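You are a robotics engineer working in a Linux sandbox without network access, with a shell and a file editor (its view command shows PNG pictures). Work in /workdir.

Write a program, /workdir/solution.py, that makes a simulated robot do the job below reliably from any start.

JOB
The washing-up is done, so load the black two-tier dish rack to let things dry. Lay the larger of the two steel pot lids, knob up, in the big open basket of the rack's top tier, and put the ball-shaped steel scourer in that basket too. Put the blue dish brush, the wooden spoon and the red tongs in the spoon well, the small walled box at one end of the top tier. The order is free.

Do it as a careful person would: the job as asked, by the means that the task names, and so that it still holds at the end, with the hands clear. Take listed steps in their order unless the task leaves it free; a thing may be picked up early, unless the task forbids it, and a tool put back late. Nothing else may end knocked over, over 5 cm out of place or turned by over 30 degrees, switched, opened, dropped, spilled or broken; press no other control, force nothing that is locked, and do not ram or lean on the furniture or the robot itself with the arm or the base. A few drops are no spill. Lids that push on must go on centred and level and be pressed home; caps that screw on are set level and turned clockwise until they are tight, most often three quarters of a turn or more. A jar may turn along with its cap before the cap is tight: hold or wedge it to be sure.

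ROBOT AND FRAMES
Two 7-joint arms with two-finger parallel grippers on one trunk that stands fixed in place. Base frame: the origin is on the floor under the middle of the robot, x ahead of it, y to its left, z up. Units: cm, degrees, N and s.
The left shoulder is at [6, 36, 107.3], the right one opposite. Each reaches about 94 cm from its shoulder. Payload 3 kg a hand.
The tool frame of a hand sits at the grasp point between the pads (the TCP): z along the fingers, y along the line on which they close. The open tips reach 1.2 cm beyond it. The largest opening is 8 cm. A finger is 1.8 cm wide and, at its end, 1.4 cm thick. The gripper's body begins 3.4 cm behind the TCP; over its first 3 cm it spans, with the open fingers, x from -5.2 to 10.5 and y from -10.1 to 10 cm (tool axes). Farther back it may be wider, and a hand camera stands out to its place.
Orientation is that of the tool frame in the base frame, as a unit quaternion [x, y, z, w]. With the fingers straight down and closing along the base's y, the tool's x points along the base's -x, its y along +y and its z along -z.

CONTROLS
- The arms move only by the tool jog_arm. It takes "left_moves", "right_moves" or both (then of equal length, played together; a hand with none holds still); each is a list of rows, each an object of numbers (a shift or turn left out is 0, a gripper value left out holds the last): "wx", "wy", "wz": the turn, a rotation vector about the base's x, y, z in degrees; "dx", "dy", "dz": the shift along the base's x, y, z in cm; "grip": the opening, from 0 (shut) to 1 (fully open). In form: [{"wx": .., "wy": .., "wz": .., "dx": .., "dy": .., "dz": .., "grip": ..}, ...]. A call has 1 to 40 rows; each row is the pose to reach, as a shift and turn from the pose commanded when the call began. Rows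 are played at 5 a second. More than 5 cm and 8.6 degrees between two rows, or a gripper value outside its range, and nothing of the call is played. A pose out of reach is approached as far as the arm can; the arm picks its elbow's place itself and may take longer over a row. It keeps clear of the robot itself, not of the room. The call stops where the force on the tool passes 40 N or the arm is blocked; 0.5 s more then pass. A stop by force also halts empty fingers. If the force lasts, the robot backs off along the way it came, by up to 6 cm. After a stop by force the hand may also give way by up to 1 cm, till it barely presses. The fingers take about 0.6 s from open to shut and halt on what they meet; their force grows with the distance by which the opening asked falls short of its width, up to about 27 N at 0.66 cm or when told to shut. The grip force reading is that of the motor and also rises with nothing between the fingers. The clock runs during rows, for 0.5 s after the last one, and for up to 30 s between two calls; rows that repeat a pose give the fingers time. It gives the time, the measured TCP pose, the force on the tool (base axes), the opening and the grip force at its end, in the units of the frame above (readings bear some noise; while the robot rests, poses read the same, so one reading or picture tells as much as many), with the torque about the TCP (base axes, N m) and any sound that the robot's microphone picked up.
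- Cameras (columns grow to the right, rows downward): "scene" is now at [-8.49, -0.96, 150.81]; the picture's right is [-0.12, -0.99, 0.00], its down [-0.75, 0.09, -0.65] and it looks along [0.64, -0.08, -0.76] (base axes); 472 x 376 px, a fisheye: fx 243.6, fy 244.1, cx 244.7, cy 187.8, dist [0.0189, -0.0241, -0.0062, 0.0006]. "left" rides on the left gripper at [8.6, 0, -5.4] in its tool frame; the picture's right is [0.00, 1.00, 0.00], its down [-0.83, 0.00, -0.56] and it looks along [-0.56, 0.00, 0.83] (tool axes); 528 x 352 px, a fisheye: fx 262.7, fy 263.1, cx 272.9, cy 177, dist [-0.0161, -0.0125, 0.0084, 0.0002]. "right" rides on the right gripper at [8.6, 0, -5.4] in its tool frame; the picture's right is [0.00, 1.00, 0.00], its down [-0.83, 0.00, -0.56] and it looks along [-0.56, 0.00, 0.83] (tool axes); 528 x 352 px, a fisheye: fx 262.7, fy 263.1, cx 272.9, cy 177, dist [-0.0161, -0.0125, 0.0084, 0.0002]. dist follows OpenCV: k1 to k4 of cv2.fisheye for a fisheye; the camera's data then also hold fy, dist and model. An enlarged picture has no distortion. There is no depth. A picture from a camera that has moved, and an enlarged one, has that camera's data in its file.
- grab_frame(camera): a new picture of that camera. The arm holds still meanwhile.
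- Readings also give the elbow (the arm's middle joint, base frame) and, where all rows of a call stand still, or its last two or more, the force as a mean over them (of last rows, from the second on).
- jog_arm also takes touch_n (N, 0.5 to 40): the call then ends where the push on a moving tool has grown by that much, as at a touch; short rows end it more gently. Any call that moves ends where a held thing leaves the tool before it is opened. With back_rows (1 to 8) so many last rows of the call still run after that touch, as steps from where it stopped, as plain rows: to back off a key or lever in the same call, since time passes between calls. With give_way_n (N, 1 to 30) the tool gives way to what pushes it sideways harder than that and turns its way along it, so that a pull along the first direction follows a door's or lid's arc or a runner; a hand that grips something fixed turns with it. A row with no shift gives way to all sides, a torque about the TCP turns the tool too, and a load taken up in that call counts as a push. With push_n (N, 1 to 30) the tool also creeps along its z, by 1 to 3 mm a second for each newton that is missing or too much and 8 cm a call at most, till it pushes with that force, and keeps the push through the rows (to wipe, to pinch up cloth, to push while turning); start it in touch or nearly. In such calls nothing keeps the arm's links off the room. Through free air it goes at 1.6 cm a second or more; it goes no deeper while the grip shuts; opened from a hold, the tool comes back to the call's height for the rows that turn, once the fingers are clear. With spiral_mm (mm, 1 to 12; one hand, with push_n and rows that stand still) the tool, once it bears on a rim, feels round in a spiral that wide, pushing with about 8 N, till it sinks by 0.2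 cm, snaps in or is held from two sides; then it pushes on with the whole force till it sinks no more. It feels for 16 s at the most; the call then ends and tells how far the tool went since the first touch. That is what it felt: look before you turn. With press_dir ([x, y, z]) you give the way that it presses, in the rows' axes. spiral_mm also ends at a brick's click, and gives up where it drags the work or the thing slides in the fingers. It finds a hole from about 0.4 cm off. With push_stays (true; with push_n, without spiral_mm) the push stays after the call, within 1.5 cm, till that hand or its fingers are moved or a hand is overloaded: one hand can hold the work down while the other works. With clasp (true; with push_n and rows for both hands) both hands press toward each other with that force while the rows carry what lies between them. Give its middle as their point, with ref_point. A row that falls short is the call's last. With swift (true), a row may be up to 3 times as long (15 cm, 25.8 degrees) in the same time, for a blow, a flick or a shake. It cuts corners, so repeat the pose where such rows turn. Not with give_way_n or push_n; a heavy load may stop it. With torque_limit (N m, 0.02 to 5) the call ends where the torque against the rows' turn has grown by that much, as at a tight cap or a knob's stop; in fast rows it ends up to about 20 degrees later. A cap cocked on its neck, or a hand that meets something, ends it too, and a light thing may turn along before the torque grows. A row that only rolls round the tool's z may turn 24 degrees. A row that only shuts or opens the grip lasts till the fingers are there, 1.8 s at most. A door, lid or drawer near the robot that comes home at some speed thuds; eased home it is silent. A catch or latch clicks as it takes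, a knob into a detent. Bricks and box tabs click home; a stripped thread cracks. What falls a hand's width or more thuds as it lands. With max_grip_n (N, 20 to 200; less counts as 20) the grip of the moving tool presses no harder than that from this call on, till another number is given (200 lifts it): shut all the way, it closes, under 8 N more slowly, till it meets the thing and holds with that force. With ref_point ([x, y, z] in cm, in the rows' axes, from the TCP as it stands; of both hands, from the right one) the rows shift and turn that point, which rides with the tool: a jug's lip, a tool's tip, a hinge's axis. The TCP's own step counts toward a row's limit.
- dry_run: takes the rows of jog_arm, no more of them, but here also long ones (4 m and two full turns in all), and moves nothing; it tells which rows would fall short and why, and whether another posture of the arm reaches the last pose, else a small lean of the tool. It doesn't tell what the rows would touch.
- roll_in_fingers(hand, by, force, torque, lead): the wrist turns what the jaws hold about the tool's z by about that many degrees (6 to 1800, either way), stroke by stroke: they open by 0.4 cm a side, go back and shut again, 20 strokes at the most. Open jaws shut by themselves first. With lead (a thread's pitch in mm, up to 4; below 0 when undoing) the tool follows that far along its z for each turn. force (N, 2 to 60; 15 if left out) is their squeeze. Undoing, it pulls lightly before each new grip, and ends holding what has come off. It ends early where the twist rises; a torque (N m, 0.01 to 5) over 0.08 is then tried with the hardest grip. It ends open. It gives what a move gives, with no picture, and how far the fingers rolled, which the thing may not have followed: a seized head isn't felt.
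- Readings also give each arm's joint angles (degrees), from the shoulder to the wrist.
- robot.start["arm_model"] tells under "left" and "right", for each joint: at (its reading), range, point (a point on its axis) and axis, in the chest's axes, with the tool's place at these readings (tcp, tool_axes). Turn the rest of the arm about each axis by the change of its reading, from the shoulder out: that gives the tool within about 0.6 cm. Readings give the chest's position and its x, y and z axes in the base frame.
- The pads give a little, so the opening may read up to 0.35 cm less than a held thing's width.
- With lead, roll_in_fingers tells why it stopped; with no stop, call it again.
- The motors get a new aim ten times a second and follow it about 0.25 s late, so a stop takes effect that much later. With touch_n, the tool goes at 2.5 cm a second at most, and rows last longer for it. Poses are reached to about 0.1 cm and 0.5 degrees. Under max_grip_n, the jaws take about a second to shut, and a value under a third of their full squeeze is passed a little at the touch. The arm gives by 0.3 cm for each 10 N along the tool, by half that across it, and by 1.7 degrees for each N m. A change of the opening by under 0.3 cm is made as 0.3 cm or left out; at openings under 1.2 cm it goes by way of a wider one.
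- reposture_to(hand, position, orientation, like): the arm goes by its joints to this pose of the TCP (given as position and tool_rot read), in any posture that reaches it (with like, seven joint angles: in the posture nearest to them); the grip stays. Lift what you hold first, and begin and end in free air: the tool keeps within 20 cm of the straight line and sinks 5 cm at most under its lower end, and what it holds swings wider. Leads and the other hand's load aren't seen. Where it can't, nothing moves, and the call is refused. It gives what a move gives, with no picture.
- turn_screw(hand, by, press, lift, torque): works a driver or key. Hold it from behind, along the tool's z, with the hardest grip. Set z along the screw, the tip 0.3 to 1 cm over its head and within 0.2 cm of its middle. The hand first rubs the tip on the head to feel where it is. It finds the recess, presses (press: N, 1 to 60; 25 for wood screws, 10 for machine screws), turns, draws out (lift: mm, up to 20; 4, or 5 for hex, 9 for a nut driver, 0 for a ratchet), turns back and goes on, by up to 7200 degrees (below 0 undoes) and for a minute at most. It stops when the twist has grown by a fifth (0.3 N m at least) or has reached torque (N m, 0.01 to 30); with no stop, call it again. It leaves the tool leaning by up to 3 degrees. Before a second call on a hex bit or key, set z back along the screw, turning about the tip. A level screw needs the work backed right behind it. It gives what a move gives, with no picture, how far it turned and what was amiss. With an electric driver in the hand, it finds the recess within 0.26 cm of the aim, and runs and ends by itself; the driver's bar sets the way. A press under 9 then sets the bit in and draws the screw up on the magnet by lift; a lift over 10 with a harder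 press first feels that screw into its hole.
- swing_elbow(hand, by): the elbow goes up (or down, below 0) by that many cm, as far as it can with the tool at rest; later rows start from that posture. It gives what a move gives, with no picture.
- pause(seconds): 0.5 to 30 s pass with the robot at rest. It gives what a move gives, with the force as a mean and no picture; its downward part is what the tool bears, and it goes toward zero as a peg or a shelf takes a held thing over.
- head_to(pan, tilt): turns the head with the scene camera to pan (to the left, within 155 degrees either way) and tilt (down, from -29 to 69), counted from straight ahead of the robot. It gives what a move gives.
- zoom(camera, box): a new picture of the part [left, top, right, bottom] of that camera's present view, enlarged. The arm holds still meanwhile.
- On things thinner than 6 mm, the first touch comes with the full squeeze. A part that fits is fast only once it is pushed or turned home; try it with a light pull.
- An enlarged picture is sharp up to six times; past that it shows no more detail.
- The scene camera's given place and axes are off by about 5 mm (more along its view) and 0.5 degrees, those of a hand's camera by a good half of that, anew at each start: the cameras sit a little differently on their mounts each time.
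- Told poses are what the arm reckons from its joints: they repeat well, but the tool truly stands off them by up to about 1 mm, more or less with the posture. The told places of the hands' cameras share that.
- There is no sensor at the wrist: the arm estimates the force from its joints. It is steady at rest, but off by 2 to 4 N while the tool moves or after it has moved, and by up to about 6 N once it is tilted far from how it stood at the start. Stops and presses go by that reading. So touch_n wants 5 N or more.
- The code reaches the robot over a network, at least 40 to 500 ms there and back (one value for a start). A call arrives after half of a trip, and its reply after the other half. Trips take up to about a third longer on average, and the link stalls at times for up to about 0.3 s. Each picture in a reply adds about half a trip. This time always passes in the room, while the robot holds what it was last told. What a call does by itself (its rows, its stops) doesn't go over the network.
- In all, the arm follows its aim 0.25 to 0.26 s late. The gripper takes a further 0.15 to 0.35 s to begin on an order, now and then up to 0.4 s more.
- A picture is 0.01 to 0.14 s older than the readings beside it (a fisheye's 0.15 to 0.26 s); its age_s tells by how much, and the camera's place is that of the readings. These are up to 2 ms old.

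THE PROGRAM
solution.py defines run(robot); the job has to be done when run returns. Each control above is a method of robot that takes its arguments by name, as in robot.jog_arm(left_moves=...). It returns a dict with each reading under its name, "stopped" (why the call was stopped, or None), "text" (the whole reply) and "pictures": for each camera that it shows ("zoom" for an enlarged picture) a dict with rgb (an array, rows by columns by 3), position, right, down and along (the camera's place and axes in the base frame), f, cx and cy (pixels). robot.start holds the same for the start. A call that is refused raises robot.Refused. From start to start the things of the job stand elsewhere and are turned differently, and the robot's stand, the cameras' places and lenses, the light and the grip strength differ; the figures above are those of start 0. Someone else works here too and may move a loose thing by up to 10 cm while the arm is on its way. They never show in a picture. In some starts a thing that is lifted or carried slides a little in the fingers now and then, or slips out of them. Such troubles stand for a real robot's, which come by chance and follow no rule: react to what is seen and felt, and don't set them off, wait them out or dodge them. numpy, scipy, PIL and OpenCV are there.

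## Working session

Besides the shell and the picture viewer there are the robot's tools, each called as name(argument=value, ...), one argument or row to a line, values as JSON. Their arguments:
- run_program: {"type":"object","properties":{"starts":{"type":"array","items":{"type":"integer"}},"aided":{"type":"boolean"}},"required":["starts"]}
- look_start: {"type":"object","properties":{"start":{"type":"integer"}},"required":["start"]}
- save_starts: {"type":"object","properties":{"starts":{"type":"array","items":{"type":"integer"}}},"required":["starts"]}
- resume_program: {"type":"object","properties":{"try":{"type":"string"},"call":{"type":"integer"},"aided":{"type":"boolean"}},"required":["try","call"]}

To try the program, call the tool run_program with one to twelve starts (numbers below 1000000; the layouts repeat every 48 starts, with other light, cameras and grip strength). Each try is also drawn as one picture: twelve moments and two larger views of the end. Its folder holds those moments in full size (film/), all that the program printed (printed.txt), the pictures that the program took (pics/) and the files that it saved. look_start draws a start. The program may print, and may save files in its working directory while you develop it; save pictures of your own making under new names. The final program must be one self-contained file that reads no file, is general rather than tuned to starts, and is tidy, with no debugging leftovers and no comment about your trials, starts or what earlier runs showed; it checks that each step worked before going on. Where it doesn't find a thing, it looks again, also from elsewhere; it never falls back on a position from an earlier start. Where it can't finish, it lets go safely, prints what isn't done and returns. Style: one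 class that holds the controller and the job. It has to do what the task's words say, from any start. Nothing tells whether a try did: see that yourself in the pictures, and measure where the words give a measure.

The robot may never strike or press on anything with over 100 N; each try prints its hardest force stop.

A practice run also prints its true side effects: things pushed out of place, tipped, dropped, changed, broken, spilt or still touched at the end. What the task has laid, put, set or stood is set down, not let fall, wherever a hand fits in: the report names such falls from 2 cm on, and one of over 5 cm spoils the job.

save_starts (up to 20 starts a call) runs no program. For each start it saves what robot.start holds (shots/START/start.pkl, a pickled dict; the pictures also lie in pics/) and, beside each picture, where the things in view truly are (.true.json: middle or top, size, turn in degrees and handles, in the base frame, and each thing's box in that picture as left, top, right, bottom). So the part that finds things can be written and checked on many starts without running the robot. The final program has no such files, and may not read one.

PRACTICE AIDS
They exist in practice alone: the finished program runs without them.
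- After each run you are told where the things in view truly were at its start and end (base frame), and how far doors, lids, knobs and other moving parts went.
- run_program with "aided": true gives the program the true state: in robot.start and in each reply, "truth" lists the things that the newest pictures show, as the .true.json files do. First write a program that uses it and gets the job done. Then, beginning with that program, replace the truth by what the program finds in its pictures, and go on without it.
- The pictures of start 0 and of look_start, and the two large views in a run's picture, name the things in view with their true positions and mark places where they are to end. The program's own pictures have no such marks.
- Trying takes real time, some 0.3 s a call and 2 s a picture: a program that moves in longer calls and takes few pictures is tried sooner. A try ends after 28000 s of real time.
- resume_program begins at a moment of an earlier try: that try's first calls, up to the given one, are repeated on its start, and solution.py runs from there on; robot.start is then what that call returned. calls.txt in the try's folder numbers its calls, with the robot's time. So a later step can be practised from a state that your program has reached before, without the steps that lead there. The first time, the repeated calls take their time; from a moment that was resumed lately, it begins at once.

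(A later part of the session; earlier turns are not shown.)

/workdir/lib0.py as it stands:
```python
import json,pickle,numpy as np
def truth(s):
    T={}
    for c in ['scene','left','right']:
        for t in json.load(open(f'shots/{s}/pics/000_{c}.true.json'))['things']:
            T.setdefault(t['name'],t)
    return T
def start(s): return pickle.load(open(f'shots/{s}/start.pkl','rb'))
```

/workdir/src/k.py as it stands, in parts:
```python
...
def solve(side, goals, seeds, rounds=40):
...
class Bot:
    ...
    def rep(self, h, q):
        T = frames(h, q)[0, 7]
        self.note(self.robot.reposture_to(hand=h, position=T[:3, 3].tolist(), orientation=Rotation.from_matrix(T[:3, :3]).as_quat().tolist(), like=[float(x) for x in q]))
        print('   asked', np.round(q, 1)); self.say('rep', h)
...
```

View /workdir/a.png

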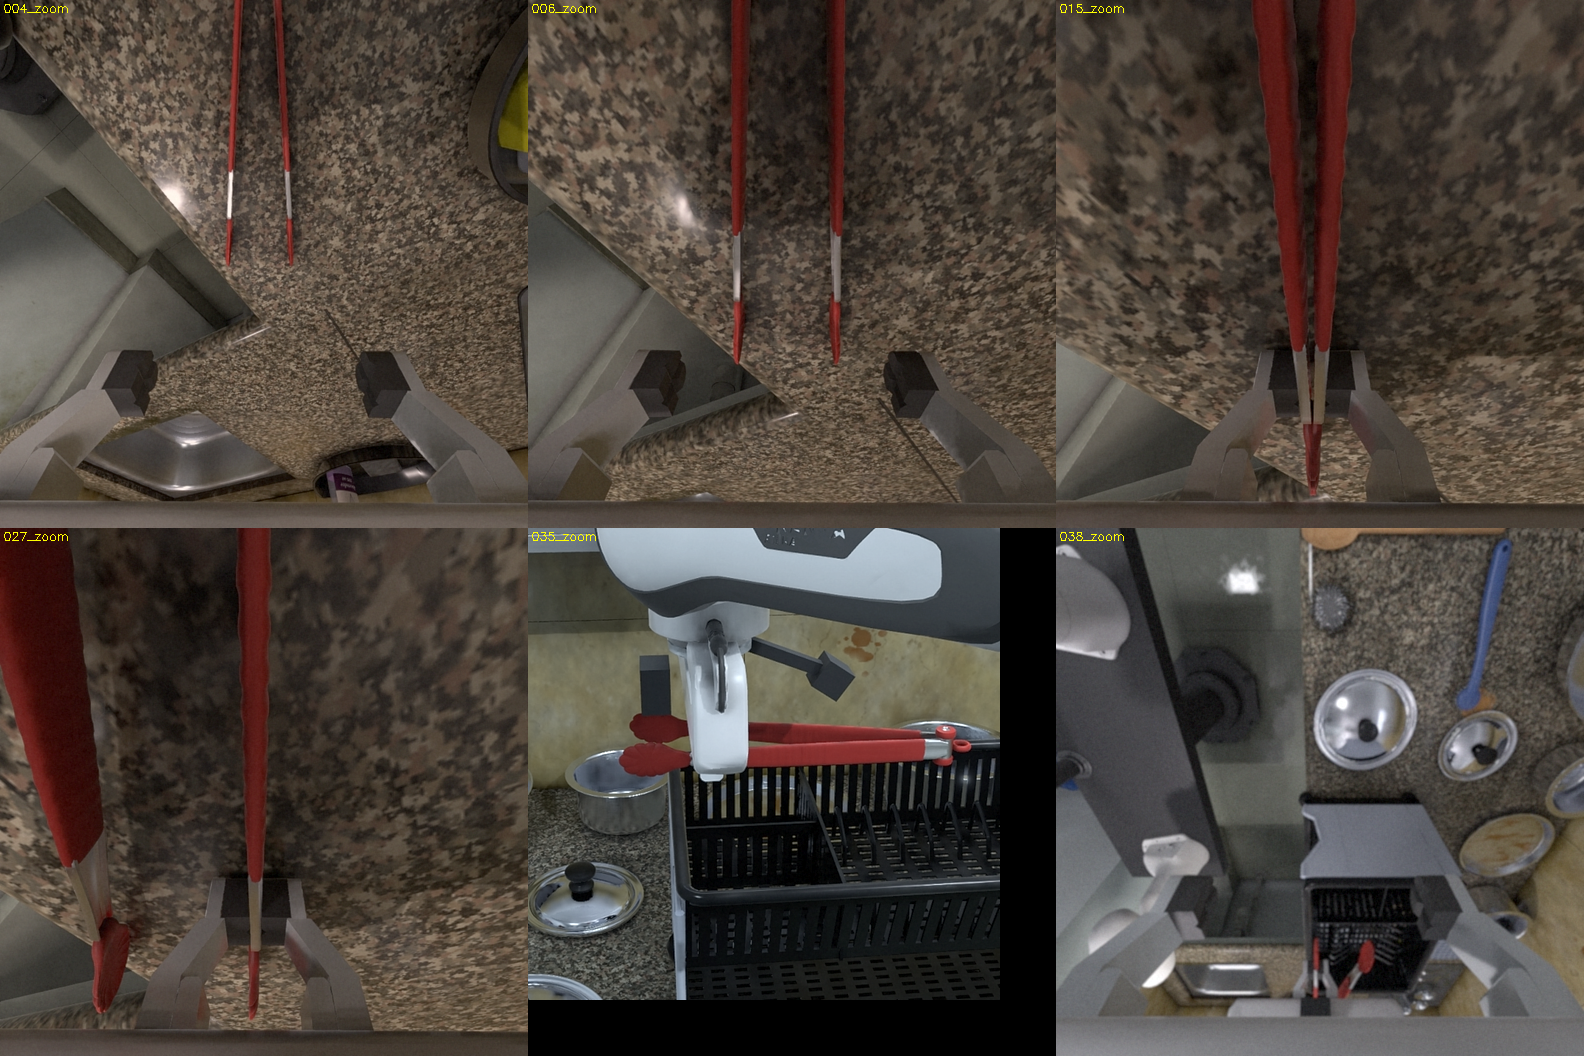

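```bash
cd /workdir; mkdir -p p; cat > p/1_head.py <<'E'
"""Loads the dish rack: large lid and scourer into the basket; tongs, spoon and brush into the spoon well.

Lengths are in cm and angles in degrees. A pose is a 4 x 4 matrix in the base frame.
"""
from itertools import product

import cv2
import numpy as np
from scipy import ndimage
from scipy.spatial import cKDTree
from scipy.spatial.transform import Rotation

X, Y, UP = np.eye(3)
HANDS = ('right', 'left')


# Geometry

def unit(v):
    v = np.asarray(v, float)
    return v / np.maximum(np.linalg.norm(v, axis=-1, keepdims=True), 1e-9)


def turn(axis, degrees):
    return Rotation.from_rotvec(unit(axis) * degrees, degrees=True).as_matrix()


def pose(position, rotation=np.eye(3)):
    T = np.eye(4)
    T[:3, :3], T[:3, 3] = rotation, position
    return T


def shifted(T, by):
    T = np.array(T)
    T[..., :3, 3] += by
    return T


def carried(T, points):
    """Points given in the frame T (or in a stack of frames), in the base frame."""
    points = np.asarray(points, float)[..., :3]
    if points.ndim == 1:
        return T[..., :3, :3] @ points + T[..., :3, 3]
    return points @ np.swapaxes(T[..., :3, :3], -1, -2) + T[..., None, :3, 3]


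def pointing(origin, direction):
    """The frame whose x runs along the direction and whose y is level."""
    x = unit(direction)
    y = unit(np.cross(UP, x))
    return pose(origin, np.column_stack([x, y, np.cross(x, y)]))


def row(first, last, count):
    return np.linspace(first, last, count).tolist()


def ring(radius, count, *rest):
    return [[radius * np.cos(a), radius * np.sin(a), *rest] for a in np.arange(count) * 2 * np.pi / count]


# The arms. The tables describe the right one; the left one is its mirror image.

SHOULDER = {'right': np.array([6, -36, 107.3]), 'left': np.array([6, 36, 107.3])}
LINKS = [(0, 0, 0), (0, 0, -90), (0, 31.6, 90), (8.25, 0, 90), (-8.25, 38.4, -90), (0, 0, 90), (8.8, 0, 90)]
JOINT_SIGN = np.array([1, 1, 1, -1, 1, -1, 1.0])
JOINT_ZERO = np.array([0, 0, 0, 0, 0, 180, 0.0])
JOINT_LOW = np.array([-164, -99, -164, 6, -164, -33, -209.0])
JOINT_HIGH = np.array([164, 99, 164, 174, 164, 179, 119.0])
HAND_LENGTH, WRIST_OFFSET, WRIST_REACH = 20.7, 8.8, 70.5
FINGERS_DOWN = np.diag([-1.0, 1.0, -1.0])
FULL_OPENING = 8.0

# Spheres (x, y, z, radius) that fill the forearm and wrist, by link, and the hand, in the tool frame.
ARM_SPHERES = {
    3: row([0, 0, -5, 6.3], [0, 0, 5, 6.3], 3),
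    4: (row([0, 0, -32, 6], [0, 0, -21, 6], 3) + row([0, 4, -17, 5], [0, 8.8, -5, 4.4], 4)
        + row([0, 8.3, 0, 5.2], [0, -1, 0, 5.4], 3)),
    6: row([0, 0, -4, 4.9], [0, 0, 8, 4.7], 4) + [[4.6, 4.6, 8.3, 2.8]],
}
HAND_SPHERES = np.array(
    [s for z in (-5.7, -8, -10.5) for s in row([0, -8, z, 2.3], [0, 8, z, 2.3], 8)]
    + [[x, y, -4.2, 0.8] for x in (-1.3, 1.3) for y in (-9.4, -5, 5, 9.4)]
    + [[-4.3, 0, -5.1, 0.9], [-3.7, 0, -6.4, 2], [9.2, 0, -6.3, 2.1], [6, 0, -8, 1.2]])


def mirror(hand):
    return np.array([1, -1 if hand == 'left' else 1, 1, 1.0])


def link_frames(hand, joints):
    """The seven link frames and the tool frame for each row of joint angles."""
    angles = np.radians(np.atleast_2d(joints) * JOINT_SIGN + JOINT_ZERO)
    T = pose(SHOULDER['right'])
    frames = []
    for (a, d, twist), angle in zip(LINKS, angles.T):
        ca, sa, c, s = np.cos(np.radians(twist)), np.sin(np.radians(twist)), np.cos(angle), np.sin(angle)
        step = np.tile([[0, 0, 0, a], [0, 0, -sa, -d * sa], [0, 0, ca, d * ca], [0, 0, 0, 1.0]], (len(angle), 1, 1))
        step[:, :3, 0] = np.column_stack([c, s * ca, s * sa])
        step[:, :3, 1] = np.column_stack([-s, c * ca, c * sa])
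        T = T @ step
        frames.append(T)
    frames.append(T @ pose([0, 0, HAND_LENGTH], turn(UP, 180)))
    return np.stack(frames, 1) * np.outer(mirror(hand), mirror(hand))


def solve_joints(hand, goals, seeds, rounds):
    """Damped least squares from the seeds: joint angles for the tool poses, and which of them are reached."""
    joints = np.array(seeds, float)
    busy = np.arange(len(joints))
    for _ in range(rounds):
        frames = link_frames(hand, joints[busy])
        tool, goal = frames[:, 7], goals[busy]
        twist = Rotation.from_matrix(goal[:, :3, :3] @ tool[:, :3, :3].transpose(0, 2, 1)).as_rotvec()
        error = np.hstack([(goal[:, :3, 3] - tool[:, :3, 3]) / 30, twist])
        size = np.linalg.norm(error, axis=1)
        off = size > 2e-3
        busy, frames, error, size = busy[off], frames[off], error[off], size[off]
        if not len(busy):
            break
        axes = frames[:, :7, :3, 2] * JOINT_SIGN[:, None] * mirror(hand)[1]
        J = np.concatenate([np.cross(axes, frames[:, 7:, :3, 3] - frames[:, :7, :3, 3]) / 30, axes], 2)
        error *= np.minimum(1, 0.5 / size)[:, None]
        step = J @ np.linalg.solve(J.transpose(0, 2, 1) @ J + 0.002 * np.eye(6), error[..., None])
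        joints[busy] = np.clip(joints[busy] + np.degrees(step[..., 0]), JOINT_LOW + 4, JOINT_HIGH - 4)
    return joints, ~np.isin(np.arange(len(joints)), busy)


def seed_joints(hand, goals, swivels):
    """Rough postures for the tool poses, with the elbow swung aside by the given angles."""
    way = (goals[:, :3, 3] - SHOULDER[hand]) * mirror(hand)[:3]
    seeds = np.tile([0, 30, 0, 70, 0, 80, 0.0], (len(goals), 1))
    seeds[:, 0] = np.degrees(np.arctan2(way[:, 1], way[:, 0])) - 0.7 * swivels
    seeds[:, 2] = swivels
    left_over = link_frames(hand, seeds)[:, 7, :3, :3].transpose(0, 2, 1) @ goals[:, :3, :3]
    roll = np.arctan2(left_over[:, 1, 0] - left_over[:, 0, 1], left_over[:, 0, 0] + left_over[:, 1, 1])
    middle = (JOINT_LOW[6] + JOINT_HIGH[6]) / 2
    seeds[:, 6] = (np.degrees(roll) * mirror(hand)[1] - middle + 180) % 360 - 180 + middle
    return seeds


def within_reach(hand, tools):
    """The tool poses, drawn level toward the shoulder where the arm would be too short."""
    for _ in range(3):
        along = tools[..., :3, 2]
        flange = tools[..., :3, 3] - HAND_LENGTH * along - SHOULDER[hand]
        wrist = flange - WRIST_OFFSET * unit(np.cross(along, np.cross(flange, along)))
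        excess = np.maximum(np.linalg.norm(wrist, axis=-1, keepdims=True) - WRIST_REACH, 0)
        tools = shifted(tools, -excess * unit(wrist * [1, 1, 0]))
    return tools


def hand_spheres(opening):
    """The hand with its fingers; these may brush past things, so they count as thin."""
    fingers = [[0, side * (opening / 2 + out), z, radius]
               for side in (-1, 1) for out, z, radius in ((0.7, 0.3, -0.3), (1.3, -2.2, 0.6))]
    return np.vstack([HAND_SPHERES, fingers])


# The kitchen and the rack. The rack's frame stands on the counter under the middle of its top rim, with x
# toward its back and y toward the end that has the spoon well.

COUNTER = 86.0
COUNTER_FRONT = -13.3
RIM_X, RIM_Y, RIM_TOP, RIM_TUBE = 13.75, 22.75, 27.4, 0.7
TIER_FLOOR, ARCH_TOP = 17.6, 22.2
DIVIDER_Y, WELL_BACK, WELL_FRONT = 7.95, 1.05, -10.65
RACK_BOXES = np.array([
    [[-15.7, -23.2, 0], [14, 23.2, 8]],
    [[-RIM_X, -RIM_Y, 0], [RIM_X, RIM_Y, TIER_FLOOR]],
    [[-RIM_X, -RIM_Y, 0], [-12.2, RIM_Y, RIM_TOP]],
    [[12.3, -RIM_Y, 0], [RIM_X, RIM_Y, RIM_TOP]],
    [[-RIM_X, -RIM_Y, 0], [RIM_X, -21.35, RIM_TOP]],
    [[-RIM_X, 21.35, 0], [RIM_X, RIM_Y, RIM_TOP]],
    [[-RIM_X, DIVIDER_Y - 0.2, 0], [RIM_X, DIVIDER_Y + 0.2, 25.8]],
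    [[WELL_BACK - 0.2, DIVIDER_Y, 0], [WELL_BACK + 0.2, RIM_Y, 25.3]],
])
TRAVEL_HEIGHT = COUNTER + RIM_TOP + 9

# The things, as spheres. A round thing's frame is at the middle of its underside. A utensil's frame is under
# its foot (bowl, head or hinge: the heavy end, which goes into the well), with x toward the other end.

LID, SCOURER, TONGS, SPOON, BRUSH = 'large lid', 'scourer', 'tongs', 'wooden spoon', 'dish brush'
LID_RADIUS, LEG_ANGLE = 10.7, 7.3
SHAPES = {name: np.array(spheres) for name, spheres in {
    LID: ring(LID_RADIUS - 0.8, 28, 0.8, 0.8) + ring(6, 10, 2, 2) + [[0, 0, 3.4, 2.4]],
    SCOURER: ring(1.9, 8, 1.75, 1.75),
    TONGS: [s for side in (-1, 1) for s in row([0, 0, 1.5, 0.7], [25.5, side * 3.27, 1.5, 0.7], 14)],
    SPOON: (row([1.5, -1, 1, 1], [6.5, -1, 1, 1], 3) + row([1.5, 1, 1, 1], [6.5, 1, 1, 1], 3)
            + row([9, 0, 0.6, 0.55], [29.4, 0, 0.6, 0.55], 12)),
    BRUSH: [[2.5, 0, 2.1, 2.2]] + row([6, 0, 3.1, 0.7], [24, 0, 1, 0.9], 10),
}.items()}
HELD_WIDTH = {LID: (3.3, 4.6), SCOURER: (2.0, 7.0), TONGS: (0.15, 1.4), SPOON: (0.6, 1.6), BRUSH: (0.7, 2.8)}
PICK_OPENING = {LID: 8, SCOURER: 8, TONGS: 2.8, SPOON: 4, BRUSH: 5}
RELEASE_OPENING = {LID: 7, SCOURER: 8, TONGS: 1.8, SPOON: 2.4, BRUSH: 3.4}

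# For each utensil: how far from its foot it may be held (best first), and its lane in the well, as the rack's
# x at the foot and at the rim that it leans on.
HOLDS = {TONGS: (19.5, 21, 18), SPOON: (25, 27, 23, 21), BRUSH: (20, 21.5, 23)}
LANES = {TONGS: (-1.5, -1.5), SPOON: (-4.5, -5.8), BRUSH: (-7.7, -8.7)}
E
cat > p/2_control.py <<'E'


class DishRackJob:
    """The controller and the job. A step that did not work raises RuntimeError."""

    def __init__(self, robot):
        self.robot = robot
        self.state = robot.start
        self.rack = None
        self.views = []
        self.relief = np.empty((0, 3))
        self.clutter = None

    # Controller

    def command(self, control, **arguments):
        try:
            self.state = getattr(self.robot, control)(**arguments)
        except self.robot.Refused as refusal:
            raise RuntimeError(f'{control} was refused: {refusal}') from refusal

    def tool(self, hand):
        return pose(self.state[f'{hand}_position'], Rotation.from_quat(self.state[f'{hand}_tool_rot']).as_matrix())

    def joints(self, hand):
        return np.array(self.state[f'{hand}_joint angles'])

    def width(self, hand):
        return self.state[f'{hand}_gripper_width']

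    def jog(self, hand, goal, speed=12, **options):
        """Moves the tool in a straight line and returns how far it ended from the goal."""
        start = self.tool(hand)
        shift = goal[:3, 3] - start[:3, 3]
        twist = Rotation.from_matrix(goal[:3, :3] @ start[:3, :3].T).as_rotvec(degrees=True)
        count = min(40, int(max(5 * np.linalg.norm(shift) / speed, np.linalg.norm(twist) / 6)) + 1)
        rows = [dict(zip(('dx', 'dy', 'dz', 'wx', 'wy', 'wz'), (np.r_[shift, twist] * k / count).tolist()))
                for k in range(1, count + 1)]
        self.command('jog_arm', **{f'{hand}_moves': rows}, **options)
        return np.linalg.norm(goal[:3, 3] - self.tool(hand)[:3, 3])

    def grip(self, hand, opening):
        self.command('jog_arm', **{f'{hand}_moves': [{'grip': min(opening / FULL_OPENING, 1)}] * 2})

    def reposture(self, hand, joints):
        """Goes to the joint angles along a straight line in joint space."""
        start = self.joints(hand)
        count = int(np.abs(joints - start).max() / 75) + 1
        for stage in np.linspace(start, joints, count + 1)[1:]:
            goal = link_frames(hand, stage)[0, 7]
            self.command('reposture_to', hand=hand, position=goal[:3, 3].tolist(), like=stage.tolist(),
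                         orientation=Rotation.from_matrix(goal[:3, :3]).as_quat().tolist())
            if np.linalg.norm(goal[:3, 3] - self.tool(hand)[:3, 3]) > 2:
                raise RuntimeError(f'the {hand} arm was stopped on its way: {self.state["stopped"]}')

    def travel(self, hand, joints):
        """Takes the empty hand to the joint angles, by way of a raised posture if something is in the way."""
        start = self.joints(hand)
        if np.abs(joints - start).max() < 1:
            return
        raised = (start + joints) / 2
        raised[[1, 3, 5]] = -10, 85, 105
        for stages in ([start, joints], [start, raised, joints]):
            way = np.vstack([np.linspace(a, b, 16)[1:] for a, b in zip(stages, stages[1:])])
            room = self.arm_room(hand, way, hand_spheres(FULL_OPENING))
            if room.min() > min(3, room[0] - 0.5, room[-1] - 0.5):
                for stage in stages[1:]:
                    self.reposture(hand, stage)
                return
        raise RuntimeError(f'the {hand} arm has no free way')

    def go_to(self, hand, goal):
        goal = within_reach(hand, goal)
        joints, cost = self.postures(hand, goal[None, None], hand_spheres(FULL_OPENING))
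        cost = cost[0] + 0.01 * np.abs(joints[0, :, 0] - self.joints(hand)).sum(1)
        if not np.isfinite(cost.min()):
            raise RuntimeError(f'the {hand} arm cannot get to {goal[:3, 3].round()}')
        self.travel(hand, joints[0, cost.argmin(), 0])

    def park(self, hand):
        self.go_to(hand, pose(np.array([40, -48, TRAVEL_HEIGHT + 8]) * mirror(hand)[:3], FINGERS_DOWN))

    def make_way_for(self, hand):
        self.park('left' if hand == 'right' else 'right')

    # Planning

    def room(self, centres, radii):
        """The least clearance of each set of spheres from the counter, the rack and the clutter."""
        gap = np.minimum(centres[..., 2] - COUNTER + 1.5, 12)
        if self.rack is not None:
            local = (centres - self.rack[:3, 3]) @ self.rack[:3, :3]
            for low, high in RACK_BOXES:
                gap = np.minimum(gap, np.linalg.norm(local - np.clip(local, low, high), axis=-1))
        if self.clutter is not None:
            gap = np.minimum(gap, self.clutter.query(centres, distance_upper_bound=10)[0])
        return (gap - radii).min(-1)

    def arm_room(self, hand, joints, on_tool):
        """The clearance of the arm and of the spheres that ride on its tool, for each row of joint angles."""
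        frames = link_frames(hand, joints)
        room = self.room(carried(frames[:, 7], on_tool), on_tool[:, 3])
        for link, spheres in ARM_SPHERES.items():
            spheres = np.array(spheres) * mirror(hand)
            room = np.minimum(room, self.room(carried(frames[:, link], spheres), spheres[:, 3] + 0.7))
        return room

    def postures(self, hand, paths, on_tool, swivels=(-50, -25, 0, 25, 50)):
        """Follows each path of tool poses with several elbow postures.

        Returns the joint angles [path, posture, pose] and the cost [path, posture], which is infinite where the
        arm cannot follow or would touch something.
        """
        shape = len(paths), len(swivels)
        paths = np.repeat(paths, len(swivels), axis=0)
        joints = np.zeros((*paths.shape[:2], 7))
        cost = np.full(len(paths), np.inf)
        live = np.arange(len(paths))
        now = seed_joints(hand, paths[:, 0], np.tile(swivels, shape[0]))
        worst = np.zeros(len(paths))
        for step in np.arange(0, paths.shape[1] - 0.9, 0.5):
            goals = paths[live, int(step)]
            goals = shifted(goals, (paths[live, int(step + 0.5), :3, 3] - goals[:, :3, 3]) / 2)
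            now, reached = solve_joints(hand, goals, now, 12 if step else 30)
            room = self.arm_room(hand, now, on_tool)
            margin = np.minimum(now - JOINT_LOW, JOINT_HIGH - now)
            strain = (np.maximum(3.5 - room, 0) ** 2 + (np.maximum(20 - margin, 0) ** 2).sum(1) / 60
                      + (now[:, 4] / 70) ** 2 + (now[:, 2] / 90) ** 2)
            worst[live] = np.maximum(worst[live], strain)
            joints[live, int(step + 0.5)] = now
            good = reached & (room > 0.3)
            live, now = live[good], now[good]
            if not len(live):
                break
        cost[live] = worst[live]
        return joints.reshape(*shape, -1, 7), cost.reshape(shape)

    def avoid_all_but(self, name, place):
        """Takes what stands on the counter as clutter, except for the thing at this place."""
        spheres = SHAPES[name]
        distance = np.linalg.norm(self.relief[:, None, :2] - carried(place, spheres)[:, :2], axis=2)
        others = self.relief[(distance - spheres[:, 3]).min(1) > 2.2]
        self.clutter = cKDTree(others) if len(others) else None

    @staticmethod
    def grasps(name):
        """Tool poses for holding a thing, in its frame: as the hand comes down, as it then holds it, and a cost."""
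        options = []
        if name in (LID, SCOURER):
            for yaw, lean in product(range(0, 360, 15), (0, -18, 18)):
                grasp = pose([0, 0, 5 if name == LID else 2.4], turn(UP, yaw) @ turn(Y, lean) @ FINGERS_DOWN)
                options.append((grasp, grasp, abs(lean) / 9))
        else:
            legs, rolls = ((-1, 1), (-20, -10, 0, 10, 20)) if name == TONGS else ((0,), (-12, 0, 12))
            stances = [(0, pitch) for pitch in (24, 16, 8, 0)] + [(180, 10), (180, 0)]
            for (rank, hold), leg, roll, (yaw, pitch) in product(enumerate(HOLDS[name]), legs, rolls, stances):
                if leg * roll > 0:
                    continue
                at = pose([0, 0, 1.6 if name == TONGS else 1.4], turn(UP, leg * LEG_ANGLE)) @ pose([hold, 0, 0])
                stance = pose([0, 0, 0], turn(Y, pitch) @ turn(UP, yaw) @ FINGERS_DOWN)
                grasp = at @ pose([0, 0, abs(roll) / 100], turn(X, roll)) @ stance
                # The pads turn a flat leg of the tongs square to themselves.
                options.append((grasp, at @ stance if name == TONGS else grasp, 0.5 * rank + (roll / 12) ** 2))
        return [np.array(column) for column in zip(*options)]

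    def rack_goals(self, name):
        """Poses of a thing in the rack with their costs, and the shifts that lead out from there."""
        if name in (LID, SCOURER):
            spot = [1.0, -3.4, ARCH_TOP - 0.6] if name == LID else [0.5, -17.6, 20.1]
            yaws = range(0, 360, 15)
            goals, costs = [pose(spot, turn(UP, yaw)) for yaw in yaws], [0] * len(yaws)
            way_out = [[0, 0, 2.5], [0, 0, RIM_TOP + 4 - spot[2]]]
        else:
            foot = np.array([LANES[name][0], DIVIDER_Y + 2.2, TIER_FLOOR + 0.2])
            rest = np.array([LANES[name][1], RIM_Y - 1.1, RIM_TOP + 0.2])
            leaning = pointing(foot, rest - foot)
            rolls = (0, 10, -10, 20, -20, 30, -30)
            goals, costs = [leaning @ pose([0, 0, 0], turn(X, roll)) for roll in rolls], [(r / 12) ** 2 for r in rolls]
            way_out = [[0, 1, 4.5], [0, 11, 14]]
        return self.rack @ np.array(goals), np.array(costs), np.array(way_out) @ self.rack[:3, :3].T

    def plan_pick(self, hand, name, place):
        """The ways in which the hand can take the thing, best first, as (cost, hold, tool poses, joint angles)."""
        grasps, holds, costs = self.grasps(name)
        low = place @ grasps
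        rise = max(TRAVEL_HEIGHT - low[0, 2, 3], 12)
        paths = np.stack([low] + [within_reach(hand, shifted(low, up * UP)) for up in (7, rise)], 1)
        joints, cost = self.postures(hand, paths, hand_spheres(PICK_OPENING[name]))
        ways = [(cost[i].min() + costs[i], holds[i], paths[i], joints[i, cost[i].argmin()]) for i in range(len(paths))]
        return sorted((way for way in ways if np.isfinite(way[0])), key=lambda way: way[0])

    def plan_move(self, hand, name, place, goals, goal_costs, way_out, stage=2):
        """The best way for the hand to take the thing to one of the goals, or None.

        Both paths run from the thing outward; the arm crosses over between their poses of the given stage.
        """
        picks = self.plan_pick(hand, name, place)
        best = None
        for first in range(0, len(picks), 8):
            batch = picks[first:first + 8]
            if best and best['cost'] < batch[0][0] + 3:
                break
            low = np.array([goal @ hold for _, hold, _, _ in batch for goal in goals])
            paths = np.stack([low, shifted(low, way_out[0]), within_reach(hand, shifted(low, way_out[1]))], 1)
            joints, costs = self.postures(hand, paths, hand_spheres(RELEASE_OPENING[name]), (-30, 0, 30))
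            options = []
            for i, posture in zip(*np.nonzero(np.isfinite(costs))):
                pick = batch[i // len(goals)]
                swing = np.abs(joints[i, posture, stage] - pick[3][stage]).sum()
                cost = pick[0] + costs[i, posture] + goal_costs[i % len(goals)] + swing / 100
                options.append((cost, pick, paths[i], joints[i, posture]))
            for cost, (_, hold, pick_path, pick_joints), put_path, put_joints in sorted(options, key=lambda o: o[0])[:12]:
                load = np.column_stack([carried(np.linalg.inv(hold), SHAPES[name]), SHAPES[name][:, 3]])
                crossing = np.linspace(pick_joints[stage], put_joints[stage], 16)
                lifting = np.linspace(pick_joints[1], pick_joints[stage], 8)
                on_tool = np.vstack([HAND_SPHERES, load])
                if (self.arm_room(hand, crossing, on_tool).min() > 1 and self.arm_room(hand, lifting, on_tool).min() > 0
                        and (not best or cost < best['cost'])):
                    best = dict(cost=cost, hand=hand, hold=hold, stage=stage, pick=pick_path, pick_joints=pick_joints,
                                put=put_path, put_joints=put_joints)
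        return best

    def plan_stowing(self, name, place):
        for hand in sorted(HANDS, key=lambda h: np.linalg.norm(SHOULDER[h] - place[:3, 3])):
            if hand == 'right' or name not in (LID, SCOURER):
                plan = self.plan_move(hand, name, place, *self.rack_goals(name))
                if plan:
                    return plan
        return None
E
cat > dev.py <<'E'
"""offline helpers: load program parts as a module, truth -> poses"""
import glob,types,sys,numpy as np
def program(parts='p/[1-4]*.py'):
    m=types.ModuleType('sol'); src=''.join(open(f).read() for f in sorted(glob.glob(parts)))
    exec(compile(src,'sol','exec'),m.__dict__); return m
E
cat > p/8_truth.py <<'E'


TRUE_NAMES = {LID: 'large steel lid', SCOURER: 'steel scourer', TONGS: 'tongs', SPOON: 'wooden spoon', BRUSH: 'dish brush'}


def true_pose(name, t):
    c = np.array(t['centre']); R = turn(UP, t['yaw']); d = R[:, 0]
    if name == LID: return pose(c - [0, 0, 2.9])
    if name == SCOURER: return pose(c - [0, 0, 1.75])
    if name == SPOON: return pointing(c + 14.95 * d - [0, 0, 0.8], -d)
    if name == BRUSH: return pointing(c + 12.5 * d - [0, 0, 1.95], -d)
    return pointing(np.array(t['handles'][0]) - 9.3 * d - [0, 0, 1.5], d)


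def true_rack(w):
    c = w.get('centre') or w.get('top')
    R = turn(UP, w['yaw'] + 180)
    return pose(np.array([c[0], c[1], COUNTER]) - R @ [-4.7, 15.05, 0], R)
E
cat > t8.py <<'E'
from lib0 import *
import dev,time,sys
m=dev.program('p/[128]*.py'); np.set_printoptions(precision=1,suppress=True,linewidth=200)
class R: start={}
for s in map(int,sys.argv[1:]):
    T=truth(s); j=m.DishRackJob(R); j.rack=m.true_rack(T['dish rack spoon well'])
    off=j.rack[:3,3]-[63.65,-24.85,86]
    j.relief=np.array([np.array(p)+c for c,r,z in [((102.5,31,0),12.3,96),((85,52.5,0),5,90),((88,10,0),2,91),((84.6,-72.4,0),8.4,90.5)] for p in m.ring(r+.7,60,z)])+off
    for n in m.SHAPES:
        if m.TRUE_NAMES[n] not in T: continue
        P=m.true_pose(n,T[m.TRUE_NAMES[n]]); j.avoid_all_but(n,P); t=time.time()
        p=j.plan_stowing(n,P)
        if p:
            room=[j.arm_room(p['hand'],p[k],m.hand_spheres(3)).min().round(1) for k in('pick_joints','put_joints')]
            print(s,off[:2].round(),'%-12s'%n,p['hand'],'cost %.1f'%p['cost'],'room',*room,'hold',p['hold'][:3,3],'z',p['pick'][0][:3,2],p['put'][0][:3,2],'%.1fs'%(time.time()-t))
        else: print(s,off[:2].round(),'%-12s'%n,'NONE',(P[:3,3]-off)[:2],'%.1fs'%(time.time()-t))
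E
python3 t8.py 0 5 14 8 43 40 12 23
```

```text
0 [0. 0.] large lid    right cost 1.2 room 4.3 3.8 hold [0. 0. 5.] z [ 0.  0. -1.] [ 0.  0. -1.] 0.3s
0 [0. 0.] scourer      right cost 8.3 room 3.9 1.5 hold [0.  0.  2.4] z [ 0.2  0.2 -1. ] [ 0.  -0.3 -1. ] 0.2s
0 [0. 0.] tongs        right cost 2.8 room 3.1 4.1 hold [19.3  2.5  1.6] z [ 0.1  0.3 -1. ] [ 0.   0.4 -0.9] 0.2s
0 [0. 0.] wooden spoon left cost 5.0 room 2.0 5.0 hold [25.   0.   1.4] z [ 0.  0. -1.] [-0.1  0.6 -0.8] 0.2s
0 [0. 0.] dish brush   left cost 6.1 room 1.7 5.0 hold [23.   0.   1.4] z [ 0.  0. -1.] [-0.1  0.6 -0.8] 0.2s
5 [-0.  0.] large lid    right cost 1.4 room 4.0 4.3 hold [0. 0. 5.] z [ 0.  0. -1.] [ 0.  0. -1.] 0.3s
5 [-0.  0.] scourer      NONE [67.8 36.3] 0.1s
5 [-0.  0.] tongs        right cost 9.4 room 2.6 4.2 hold [19.3  2.5  1.6] z [-0.   0.3 -0.9] [ 0.   0.6 -0.8] 0.2s
5 [-0.  0.] wooden spoon left cost 5.0 room 2.0 5.0 hold [25.   0.   1.4] z [ 0.  0. -1.] [-0.1  0.6 -0.8] 0.2s
5 [-0.  0.] dish brush   left cost 6.1 room 1.7 5.0 hold [23.   0.   1.4] z [ 0.  0. -1.] [-0.1  0.6 -0.8] 0.2s
14 [ 5. -5.] large lid    right cost 0.9 room 4.1 4.3 hold [0. 0. 5.] z [ 0.  0. -1.] [ 0.  0. -1.] 0.3s
14 [ 5. -5.] scourer      NONE [58.6 53.5] 0.1s
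14 [ 5. -5.] tongs        NONE [ 59.6 -61.1] 0.2s
14 [ 5. -5.] wooden spoon left cost 7.5 room 2.8 4.8 hold [21.   0.   1.4] z [ 0.  0. -1.] [ 0.3  0.6 -0.7] 0.4s
14 [ 5. -5.] dish brush   left cost 4.1 room 3.0 5.0 hold [21.5  0.   1.4] z [ 0.2  0.  -1. ] [ 0.1  0.5 -0.9] 0.2s
8 [5. 5.] large lid    right cost 3.2 room 5.0 3.9 hold [0. 0. 5.] z [ 0.3 -0.2 -1. ] [ 0.2 -0.3 -1. ] 0.2s
8 [5. 5.] scourer      NONE [54.1 33.9] 0.1s
8 [5. 5.] tongs        right cost 10.5 room 2.6 4.2 hold [19.3  2.5  1.6] z [-0.   0.3 -0.9] [ 0.   0.6 -0.8] 0.3s
8 [5. 5.] wooden spoon left cost 3.3 room 2.9 5.0 hold [25.   0.   1.4] z [ 0.2 -0.  -1. ] [-0.1  0.5 -0.9] 0.2s
8 [5. 5.] dish brush   left cost 5.9 room 1.7 5.0 hold [23.   0.   1.4] z [ 0.  0. -1.] [-0.1  0.6 -0.8] 0.2s
43 [ 5. -5.] large lid    right cost 0.9 room 4.8 4.7 hold [0. 0. 5.] z [ 0.  0. -1.] [ 0.  0. -1.] 0.2s
43 [ 5. -5.] scourer      NONE [70.9 35.4] 0.1s
43 [ 5. -5.] tongs        right cost 6.1 room 2.8 4.2 hold [19.3  2.5  1.6] z [-0.1  0.2 -1. ] [ 0.   0.6 -0.8] 0.2s
43 [ 5. -5.] wooden spoon left cost 7.5 room 2.8 4.8 hold [21.   0.   1.4] z [ 0.  0. -1.] [ 0.3  0.6 -0.7] 0.3s
43 [ 5. -5.] dish brush   left cost 7.2 room 1.8 5.0 hold [21.5  0.   1.5] z [ 0.2  0.  -1. ] [ 0.3  0.6 -0.7] 0.2s
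40 [ 0. -5.] large lid    right cost 1.2 room 4.3 4.5 hold [0. 0. 5.] z [ 0.  0. -1.] [ 0.  0. -1.] 0.2s
40 [ 0. -5.] scourer      NONE [64.7 35.3] 0.1s
40 [ 0. -5.] tongs        right cost 9.6 room 2.1 4.2 hold [19.3  2.5  1.6] z [-0.   0.3 -0.9] [ 0.   0.6 -0.8] 0.2s
40 [ 0. -5.] wooden spoon left cost 7.1 room 1.8 5.0 hold [25.   0.   1.5] z [ 0.1 -0.2 -1. ] [ 0.1  0.7 -0.7] 0.4s
40 [ 0. -5.] dish brush   left cost 12.0 room 0.7 5.0 hold [23.   0.   1.5] z [ 0.2 -0.2 -1. ] [ 0.2  0.5 -0.8] 0.1s
12 [-0. -5.] large lid    right cost 1.3 room 5.0 4.3 hold [0. 0. 5.] z [ 0.  0. -1.] [ 0.  0. -1.] 0.2s
12 [-0. -5.] scourer      NONE [61.6 36.4] 0.1s
12 [-0. -5.] tongs        right cost 9.7 room 2.1 4.2 hold [19.3  2.5  1.6] z [-0.   0.3 -0.9] [ 0.   0.6 -0.8] 0.2s
12 [-0. -5.] wooden spoon left cost 5.7 room 2.0 5.0 hold [25.   0.   1.4] z [ 0.  0. -1.] [ 0.1  0.7 -0.8] 0.3s
12 [-0. -5.] dish brush   NONE [84.2 46.5] 0.1s
23 [-0.  0.] large lid    right cost 1.2 room 5.0 4.3 hold [0. 0. 5.] z [ 0.  0. -1.] [ 0.  0. -1.] 0.2s
23 [-0.  0.] scourer      NONE [58.4 36.2] 0.1s
23 [-0.  0.] tongs        NONE [ 75.4 -51.2] 0.1s
23 [-0.  0.] wooden spoon left cost 5.0 room 2.0 5.0 hold [25.   0.   1.4] z [ 0.  0. -1.] [-0.1  0.6 -0.8] 0.2s
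23 [-0.  0.] dish brush   left cost 6.1 room 1.7 5.0 hold [23.   0.   1.4] z [ 0.  0. -1.] [-0.1  0.6 -0.8] 0.2s
```

```bash
cd /workdir; python3 - <<'E'
s=open('p/2_control.py').read()
s=s.replace("gap = np.minimum(centres[..., 2] - COUNTER + 1.5, 12)","gap = np.minimum(centres[..., 2] - COUNTER + 3, 12)")
s=s.replace("def postures(self, hand, paths, on_tool, swivels=(-50, -25, 0, 25, 50)):","def postures(self, hand, paths, on_tool, margin=1.0, swivels=(-50, -25, 0, 25, 50)):")
s=s.replace("""            margin = np.minimum(now - JOINT_LOW, JOINT_HIGH - now)
            strain = (np.maximum(3.5 - room, 0) ** 2 + (np.maximum(20 - margin, 0) ** 2).sum(1) / 60""","""            play = np.minimum(now - JOINT_LOW, JOINT_HIGH - now)
            strain = (np.maximum(3.5 - room, 0) ** 2 + (np.maximum(20 - play, 0) ** 2).sum(1) / 60""")
s=s.replace("(room > 0.3)","(room > margin)")
s=s.replace("hand_spheres(RELEASE_OPENING[name]), (-30, 0, 30))","hand_spheres(RELEASE_OPENING[name]), 0.3, (-30, 0, 30))")
s=s.replace("""        others = self.relief[(distance - spheres[:, 3]).min(1) > 2.2]
        self.clutter = cKDTree(others) if len(others) else None
""","""        others = [self.relief[(distance - spheres[:, 3]).min(1) > 2.2]]
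        if LID in self.stowed and name != LID:
            others.append(carried(self.stowed[LID], SHAPES[LID]) + SHAPES[LID][:, 3:] * UP)
        self.clutter = cKDTree(np.vstack(others))
""")
s=s.replace("        self.clutter = None\n","        self.clutter = None\n        self.stowed = {}\n")
s=s.replace("""                if leg * roll > 0:
                    continue
""","")
s=s.replace("""                # The pads turn a flat leg of the tongs square to themselves.
                options.append((grasp, at @ stance if name == TONGS else grasp, 0.5 * rank + (roll / 12) ** 2))
""","""                # The pads turn a flat leg of the tongs square to themselves, which must lift the other leg.
                lowest = (carried(grasp, HAND_SPHERES)[:, 2] - HAND_SPHERES[:, 3]).min()
                if lowest > 0.9 and leg * roll <= 0 and not (name == TONGS and pitch > 20):
                    options.append((grasp, at @ stance if name == TONGS else grasp, 0.7 * rank + (roll / 12) ** 2))
""")
s+='''
    def is_free_spot(self, name, place):
        """Whether the thing could lie there on the counter."""
        spheres = SHAPES[name]
        centres = carried(place, spheres)
        depth = carried(np.linalg.inv(self.rack), centres)[:, 0].mean() - COUNTER_FRONT
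        return depth > 5.5 and self.room(centres, spheres[:, 3]) > 0.5

    def plan_relay(self, name, place):
        """A move to a spot on the counter from where the thing can be stowed, or None."""
        if name in (LID, SCOURER):
            spots = [self.rack @ pose([x, y, 0]) for x, y in product((-1, -4, -7), (36, 39, 42, 45))]
        else:
            level = pointing(place[:3, 3] * [1, 1, 0] + COUNTER * UP, place[:3, 0] * [1, 1, 0])
            spots = [shifted(level, [x, y, 0]) for x, y in product((0, -7), (-7, 0, 7)) if x or y]
        ranked = []
        for spot in spots:
            onward = self.is_free_spot(name, spot) and self.plan_stowing(name, spot)
            if onward:
                ranked.append((onward['cost'] - 0.5 * spot[0, 3], spot))
        yaws = range(-60, 61, 20) if name in (LID, SCOURER) else (0,)
        for (_, spot), hand in product(sorted(ranked, key=lambda r: r[0])[:2], HANDS[::-1]):
            goals = np.array([spot @ pose([0, 0, 0], turn(UP, yaw)) for yaw in yaws])
            way_out = np.outer([7, TRAVEL_HEIGHT - COUNTER], UP)
            for stage in (1, 2):
                plan = self.plan_move(hand, name, place, goals, np.zeros(len(goals)), way_out, stage)
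                if plan:
                    return plan
        return None

    def plan_push(self, name, place):
        """A push with shut fingers that swings a utensil out to where it can be taken, or None."""
        if name in (LID, SCOURER) or place[2, 3] > COUNTER + 2:
            return None
        hold = HOLDS[name][0]
        ways = []
        for angle, hand in product((10, -10, 16, -16, 24, -24), HANDS):
            after = place @ pose([0, 0, 0], turn(UP, angle))
            onward = self.is_free_spot(name, after) and self.plan_move(hand, name, after, *self.rack_goals(name))
            if not onward:
                continue
            # The fingers go between the legs of the tongs, and behind any other utensil.
            side = np.sign(angle)
            begin = carried(place, [hold, 0 if name == TONGS else -3 * side, 1.7])
            end = carried(after, [hold, side * (1.2 if name == TONGS else -1.8), 1.7])
            paths = []
            for yaw, lean in product((90, -90), (0, 10, 20, -10)):
                stance = place[:3, :3] @ turn(X, -side * lean) @ turn(UP, yaw) @ FINGERS_DOWN
                low = [pose(begin, stance), pose(end, stance)]
                paths.append([within_reach(hand, shifted(low[0], 7 * UP)), *low,
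                              *(within_reach(hand, shifted(low[1], up * UP)) for up in (7, TRAVEL_HEIGHT - COUNTER))])
            joints, cost = self.postures(hand, np.array(paths), hand_spheres(0), 0.3)
            i, posture = np.unravel_index(cost.argmin(), cost.shape)
            if np.isfinite(cost[i, posture]):
                ways.append(dict(cost=onward['cost'] + cost[i, posture] + abs(angle) / 2, hand=hand, path=paths[i],
                                 joints=joints[i, posture]))
        return min(ways, key=lambda way: way['cost'], default=None)
'''
open('p/2_control.py','w').write(s)
s=open('t8.py').read()
s=s.replace("""        else: print(s,off[:2].round(),'%-12s'%n,'NONE',(P[:3,3]-off)[:2],'%.1fs'%(time.time()-t))""","""        else:
            p=j.plan_push(n,P)
            if p: print(s,off[:2].round(),'%-12s'%n,'PUSH',p['hand'],'cost %.1f'%p['cost'],p['path'][1][:3,3]-off,p['path'][2][:3,3]-off,p['path'][1][:3,2],j.arm_room(p['hand'],p['joints'],m.hand_spheres(0)).min().round(1),'%.1fs'%(time.time()-t)); continue
            p=j.plan_relay(n,P)
            if p: print(s,off[:2].round(),'%-12s'%n,'RELAY',p['hand'],p['stage'],'cost %.1f'%p['cost'],p['put'][0][:3,3]-off,'%.1fs'%(time.time()-t)); continue
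            print(s,off[:2].round(),'%-12s'%n,'NONE',(P[:3,3]-off)[:2],'%.1fs'%(time.time()-t))""")
open('t8.py','w').write(s)
E
python3 t8.py $(seq 0 47) > t8.txt; grep -c . t8.txt; grep -E "NONE|PUSH" t8.txt; grep RELAY t8.txt | awk '{print $2,$3,$4,$5,$6,$7,$8,$9,$10,$11,$12,$13,$14,$15}' | sort | cut -c1-100 | awk 'NR%4==0'; grep -E "room (0|1)\." t8.txt | cut -c1-150 | head -30
```

```text
238
1 [-0. -5.] tongs        NONE [ 78.7 -50.3] 1.6s
7 [5. 0.] tongs        NONE [ 61.2 -60.6] 2.2s
12 [-0. -5.] dish brush   NONE [84.2 46.5] 2.0s
14 [ 5. -5.] tongs        NONE [ 59.6 -61.1] 1.5s
15 [0. 0.] tongs        NONE [ 60.6 -60.5] 2.0s
17 [-0.  0.] dish brush   PUSH left cost 17.4 [87.1 24.9 87.8] [82.4 25.3 87.8] [ 0.3 -0.  -0.9] 0.6 1.0s
19 [0. 0.] tongs        NONE [ 76.7 -56. ] 1.8s
22 [0. 0.] tongs        NONE [ 55.6 -60.5] 1.8s
23 [-0.  0.] tongs        NONE [ 75.4 -51.2] 1.2s
24 [ 0. -5.] tongs        NONE [ 80.9 -50.5] 1.6s
26 [0. 0.] tongs        NONE [ 56.9 -57.3] 1.8s
29 [0. 0.] dish brush   PUSH left cost 11.3 [85.1 26.1 87.8] [80.4 26.2 87.8] [ 0.3 -0.  -0.9] 1.9 1.0s
30 [5. 5.] tongs        NONE [ 63.4 -58.5] 1.1s
33 [0. 0.] tongs        NONE [ 81.2 -55.7] 2.0s
36 [0. 0.] tongs        NONE [ 52.9 -57. ] 1.6s
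37 [5. 0.] tongs        NONE [ 52.6 -70.7] 1.2s
40 [ 0. -5.] dish brush   NONE [86.4 21. ] 1.9s
42 [-0. -5.] tongs        NONE [ 56.8 -59.1] 2.4s
45 [-0.  0.] tongs        NONE [ 69.3 -69.2] 1.4s
[ 5. -5.] scourer RELAY left 1 cost 0.8 [62.6 14.1 88.4] 4.1s 
[-0. -5.] scourer RELAY left 1 cost 0.5 [62.7 14.1 88.4] 6.5s  
[-0. 0.] scourer RELAY left 1 cost 0.3 [62.7 14.1 88.4] 5.7s  
[-0. 0.] scourer RELAY left 1 cost 0.4 [62.7 14.1 88.4] 6.4s  
[-0. 0.] scourer RELAY left 1 cost 0.6 [62.7 14.1 88.4] 5.8s  
[0. 0.] scourer RELAY left 1 cost 0.3 [62.6 14.1 88.4] 5.7s  
[0. 0.] scourer RELAY left 1 cost 0.4 [62.6 14.1 88.4] 5.7s  
[0. 0.] scourer RELAY left 1 cost 0.6 [62.6 14.1 88.4] 6.0s  
[5. 0.] scourer RELAY left 1 cost 0.4 [62.7 14.1 88.4] 3.8s  
[5. 5.] scourer RELAY left 1 cost 0.5 [59.7 14.1 88.4] 2.6s  
0 [0. 0.] dish brush   left cost 6.5 room 1.7 5.0 hold [23.   0.   1.4] z [ 0.  0. -1.] [-0.1  0.6 -0.8] 0.1s
1 [-0. -5.] dish brush   left cost 6.7 room 1.8 5.0 hold [21.5  0.   1.5] z [ 0.2  0.  -1. ] [ 0.2  0.6 -0.7] 0.1s
2 [0. 0.] dish brush   left cost 6.5 room 1.7 5.0 hold [23.   0.   1.4] z [ 0.  0. -1.] [-0.1  0.6 -0.8] 0.1s
3 [5. 0.] dish brush   left cost 6.7 room 1.8 5.0 hold [21.5  0.   1.5] z [ 0.2  0.  -1. ] [ 0.2  0.6 -0.7] 0.1s
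4 [5. 0.] dish brush   left cost 6.7 room 1.8 5.0 hold [21.5  0.   1.5] z [ 0.2  0.  -1. ] [ 0.2  0.6 -0.7] 0.1s
5 [-0.  0.] dish brush   left cost 6.5 room 1.7 5.0 hold [23.   0.   1.4] z [ 0.  0. -1.] [-0.1  0.6 -0.8] 0.1s
6 [-0.  0.] dish brush   left cost 6.5 room 1.7 5.0 hold [23.   0.   1.4] z [ 0.  0. -1.] [-0.1  0.6 -0.8] 0.1s
7 [5. 0.] dish brush   left cost 6.6 room 1.8 5.0 hold [21.5  0.   1.5] z [ 0.2  0.  -1. ] [ 0.2  0.6 -0.7] 0.1s
8 [5. 5.] dish brush   left cost 6.3 room 1.7 5.0 hold [23.   0.   1.4] z [ 0.  0. -1.] [-0.1  0.6 -0.8] 0.1s
9 [-0.  0.] dish brush   left cost 6.5 room 1.7 5.0 hold [23.   0.   1.4] z [ 0.  0. -1.] [-0.1  0.6 -0.8] 0.1s
10 [-0.  0.] dish brush   left cost 6.5 room 1.7 5.0 hold [23.   0.   1.4] z [ 0.  0. -1.] [-0.1  0.6 -0.8] 0.1s
13 [0. 0.] dish brush   left cost 6.5 room 1.7 5.0 hold [23.   0.   1.4] z [ 0.  0. -1.] [-0.1  0.6 -0.8] 0.1s
15 [0. 0.] dish brush   left cost 6.5 room 1.7 5.0 hold [23.   0.   1.4] z [ 0.  0. -1.] [-0.1  0.6 -0.8] 0.1s
16 [-0. -5.] tongs        right cost 12.1 room 1.4 4.2 hold [19.3  2.5  1.6] z [-0.1  0.3 -0.9] [ 0.   0.6 -0.8] 0.1s
16 [-0. -5.] dish brush   left cost 6.7 room 1.8 5.0 hold [21.5  0.   1.5] z [ 0.2  0.  -1. ] [ 0.2  0.6 -0.7] 0.1s
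18 [-0. -5.] dish brush   left cost 6.7 room 1.8 5.0 hold [21.5  0.   1.5] z [ 0.2  0.  -1. ] [ 0.2  0.6 -0.7] 0.1s
19 [0. 0.] dish brush   left cost 6.5 room 1.7 5.0 hold [23.   0.   1.4] z [ 0.  0. -1.] [-0.1  0.6 -0.8] 0.1s
20 [0. 0.] dish brush   left cost 6.5 room 1.7 5.0 hold [23.   0.   1.4] z [ 0.  0. -1.] [-0.1  0.6 -0.8] 0.1s
21 [-0.  0.] dish brush   left cost 6.5 room 1.7 5.0 hold [23.   0.   1.4] z [ 0.  0. -1.] [-0.1  0.6 -0.8] 0.1s
22 [0. 0.] dish brush   left cost 6.5 room 1.7 5.0 hold [23.   0.   1.4] z [ 0.  0. -1.] [-0.1  0.6 -0.8] 0.1s
23 [-0.  0.] dish brush   left cost 6.5 room 1.7 5.0 hold [23.   0.   1.4] z [ 0.  0. -1.] [-0.1  0.6 -0.8] 0.1s
24 [ 0. -5.] dish brush   left cost 6.6 room 1.8 5.0 hold [21.5  0.   1.5] z [ 0.2  0.  -1. ] [ 0.2  0.6 -0.7] 0.1s
25 [-0.  0.] dish brush   left cost 6.5 room 1.7 5.0 hold [23.   0.   1.4] z [ 0.  0. -1.] [-0.1  0.6 -0.8] 0.1s
26 [0. 0.] dish brush   left cost 6.5 room 1.7 5.0 hold [23.   0.   1.4] z [ 0.  0. -1.] [-0.1  0.6 -0.8] 0.1s
27 [-0.  0.] tongs        right cost 13.1 room 1.7 5.0 hold [20.8  2.7  1.6] z [-0.1  0.3 -0.9] [ 0.   0.6 -0.8] 0.1s
27 [-0.  0.] dish brush   left cost 6.5 room 1.7 5.0 hold [23.   0.   1.4] z [ 0.  0. -1.] [-0.1  0.6 -0.8] 0.1s
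28 [5. 0.] dish brush   left cost 6.7 room 1.8 5.0 hold [21.5  0.   1.5] z [ 0.2  0.  -1. ] [ 0.2  0.6 -0.7] 0.1s
30 [5. 5.] dish brush   left cost 6.3 room 1.7 5.0 hold [23.   0.   1.4] z [ 0.  0. -1.] [-0.1  0.6 -0.8] 0.2s
31 [0. 0.] dish brush   left cost 6.5 room 1.7 5.0 hold [23.   0.   1.4] z [ 0.  0. -1.] [-0.1  0.6 -0.8] 0.1s
33 [0. 0.] dish brush   left cost 6.5 room 1.7 5.0 hold [23.   0.   1.4] z [ 0.  0. -1.] [-0.1  0.6 -0.8] 0.1s
```

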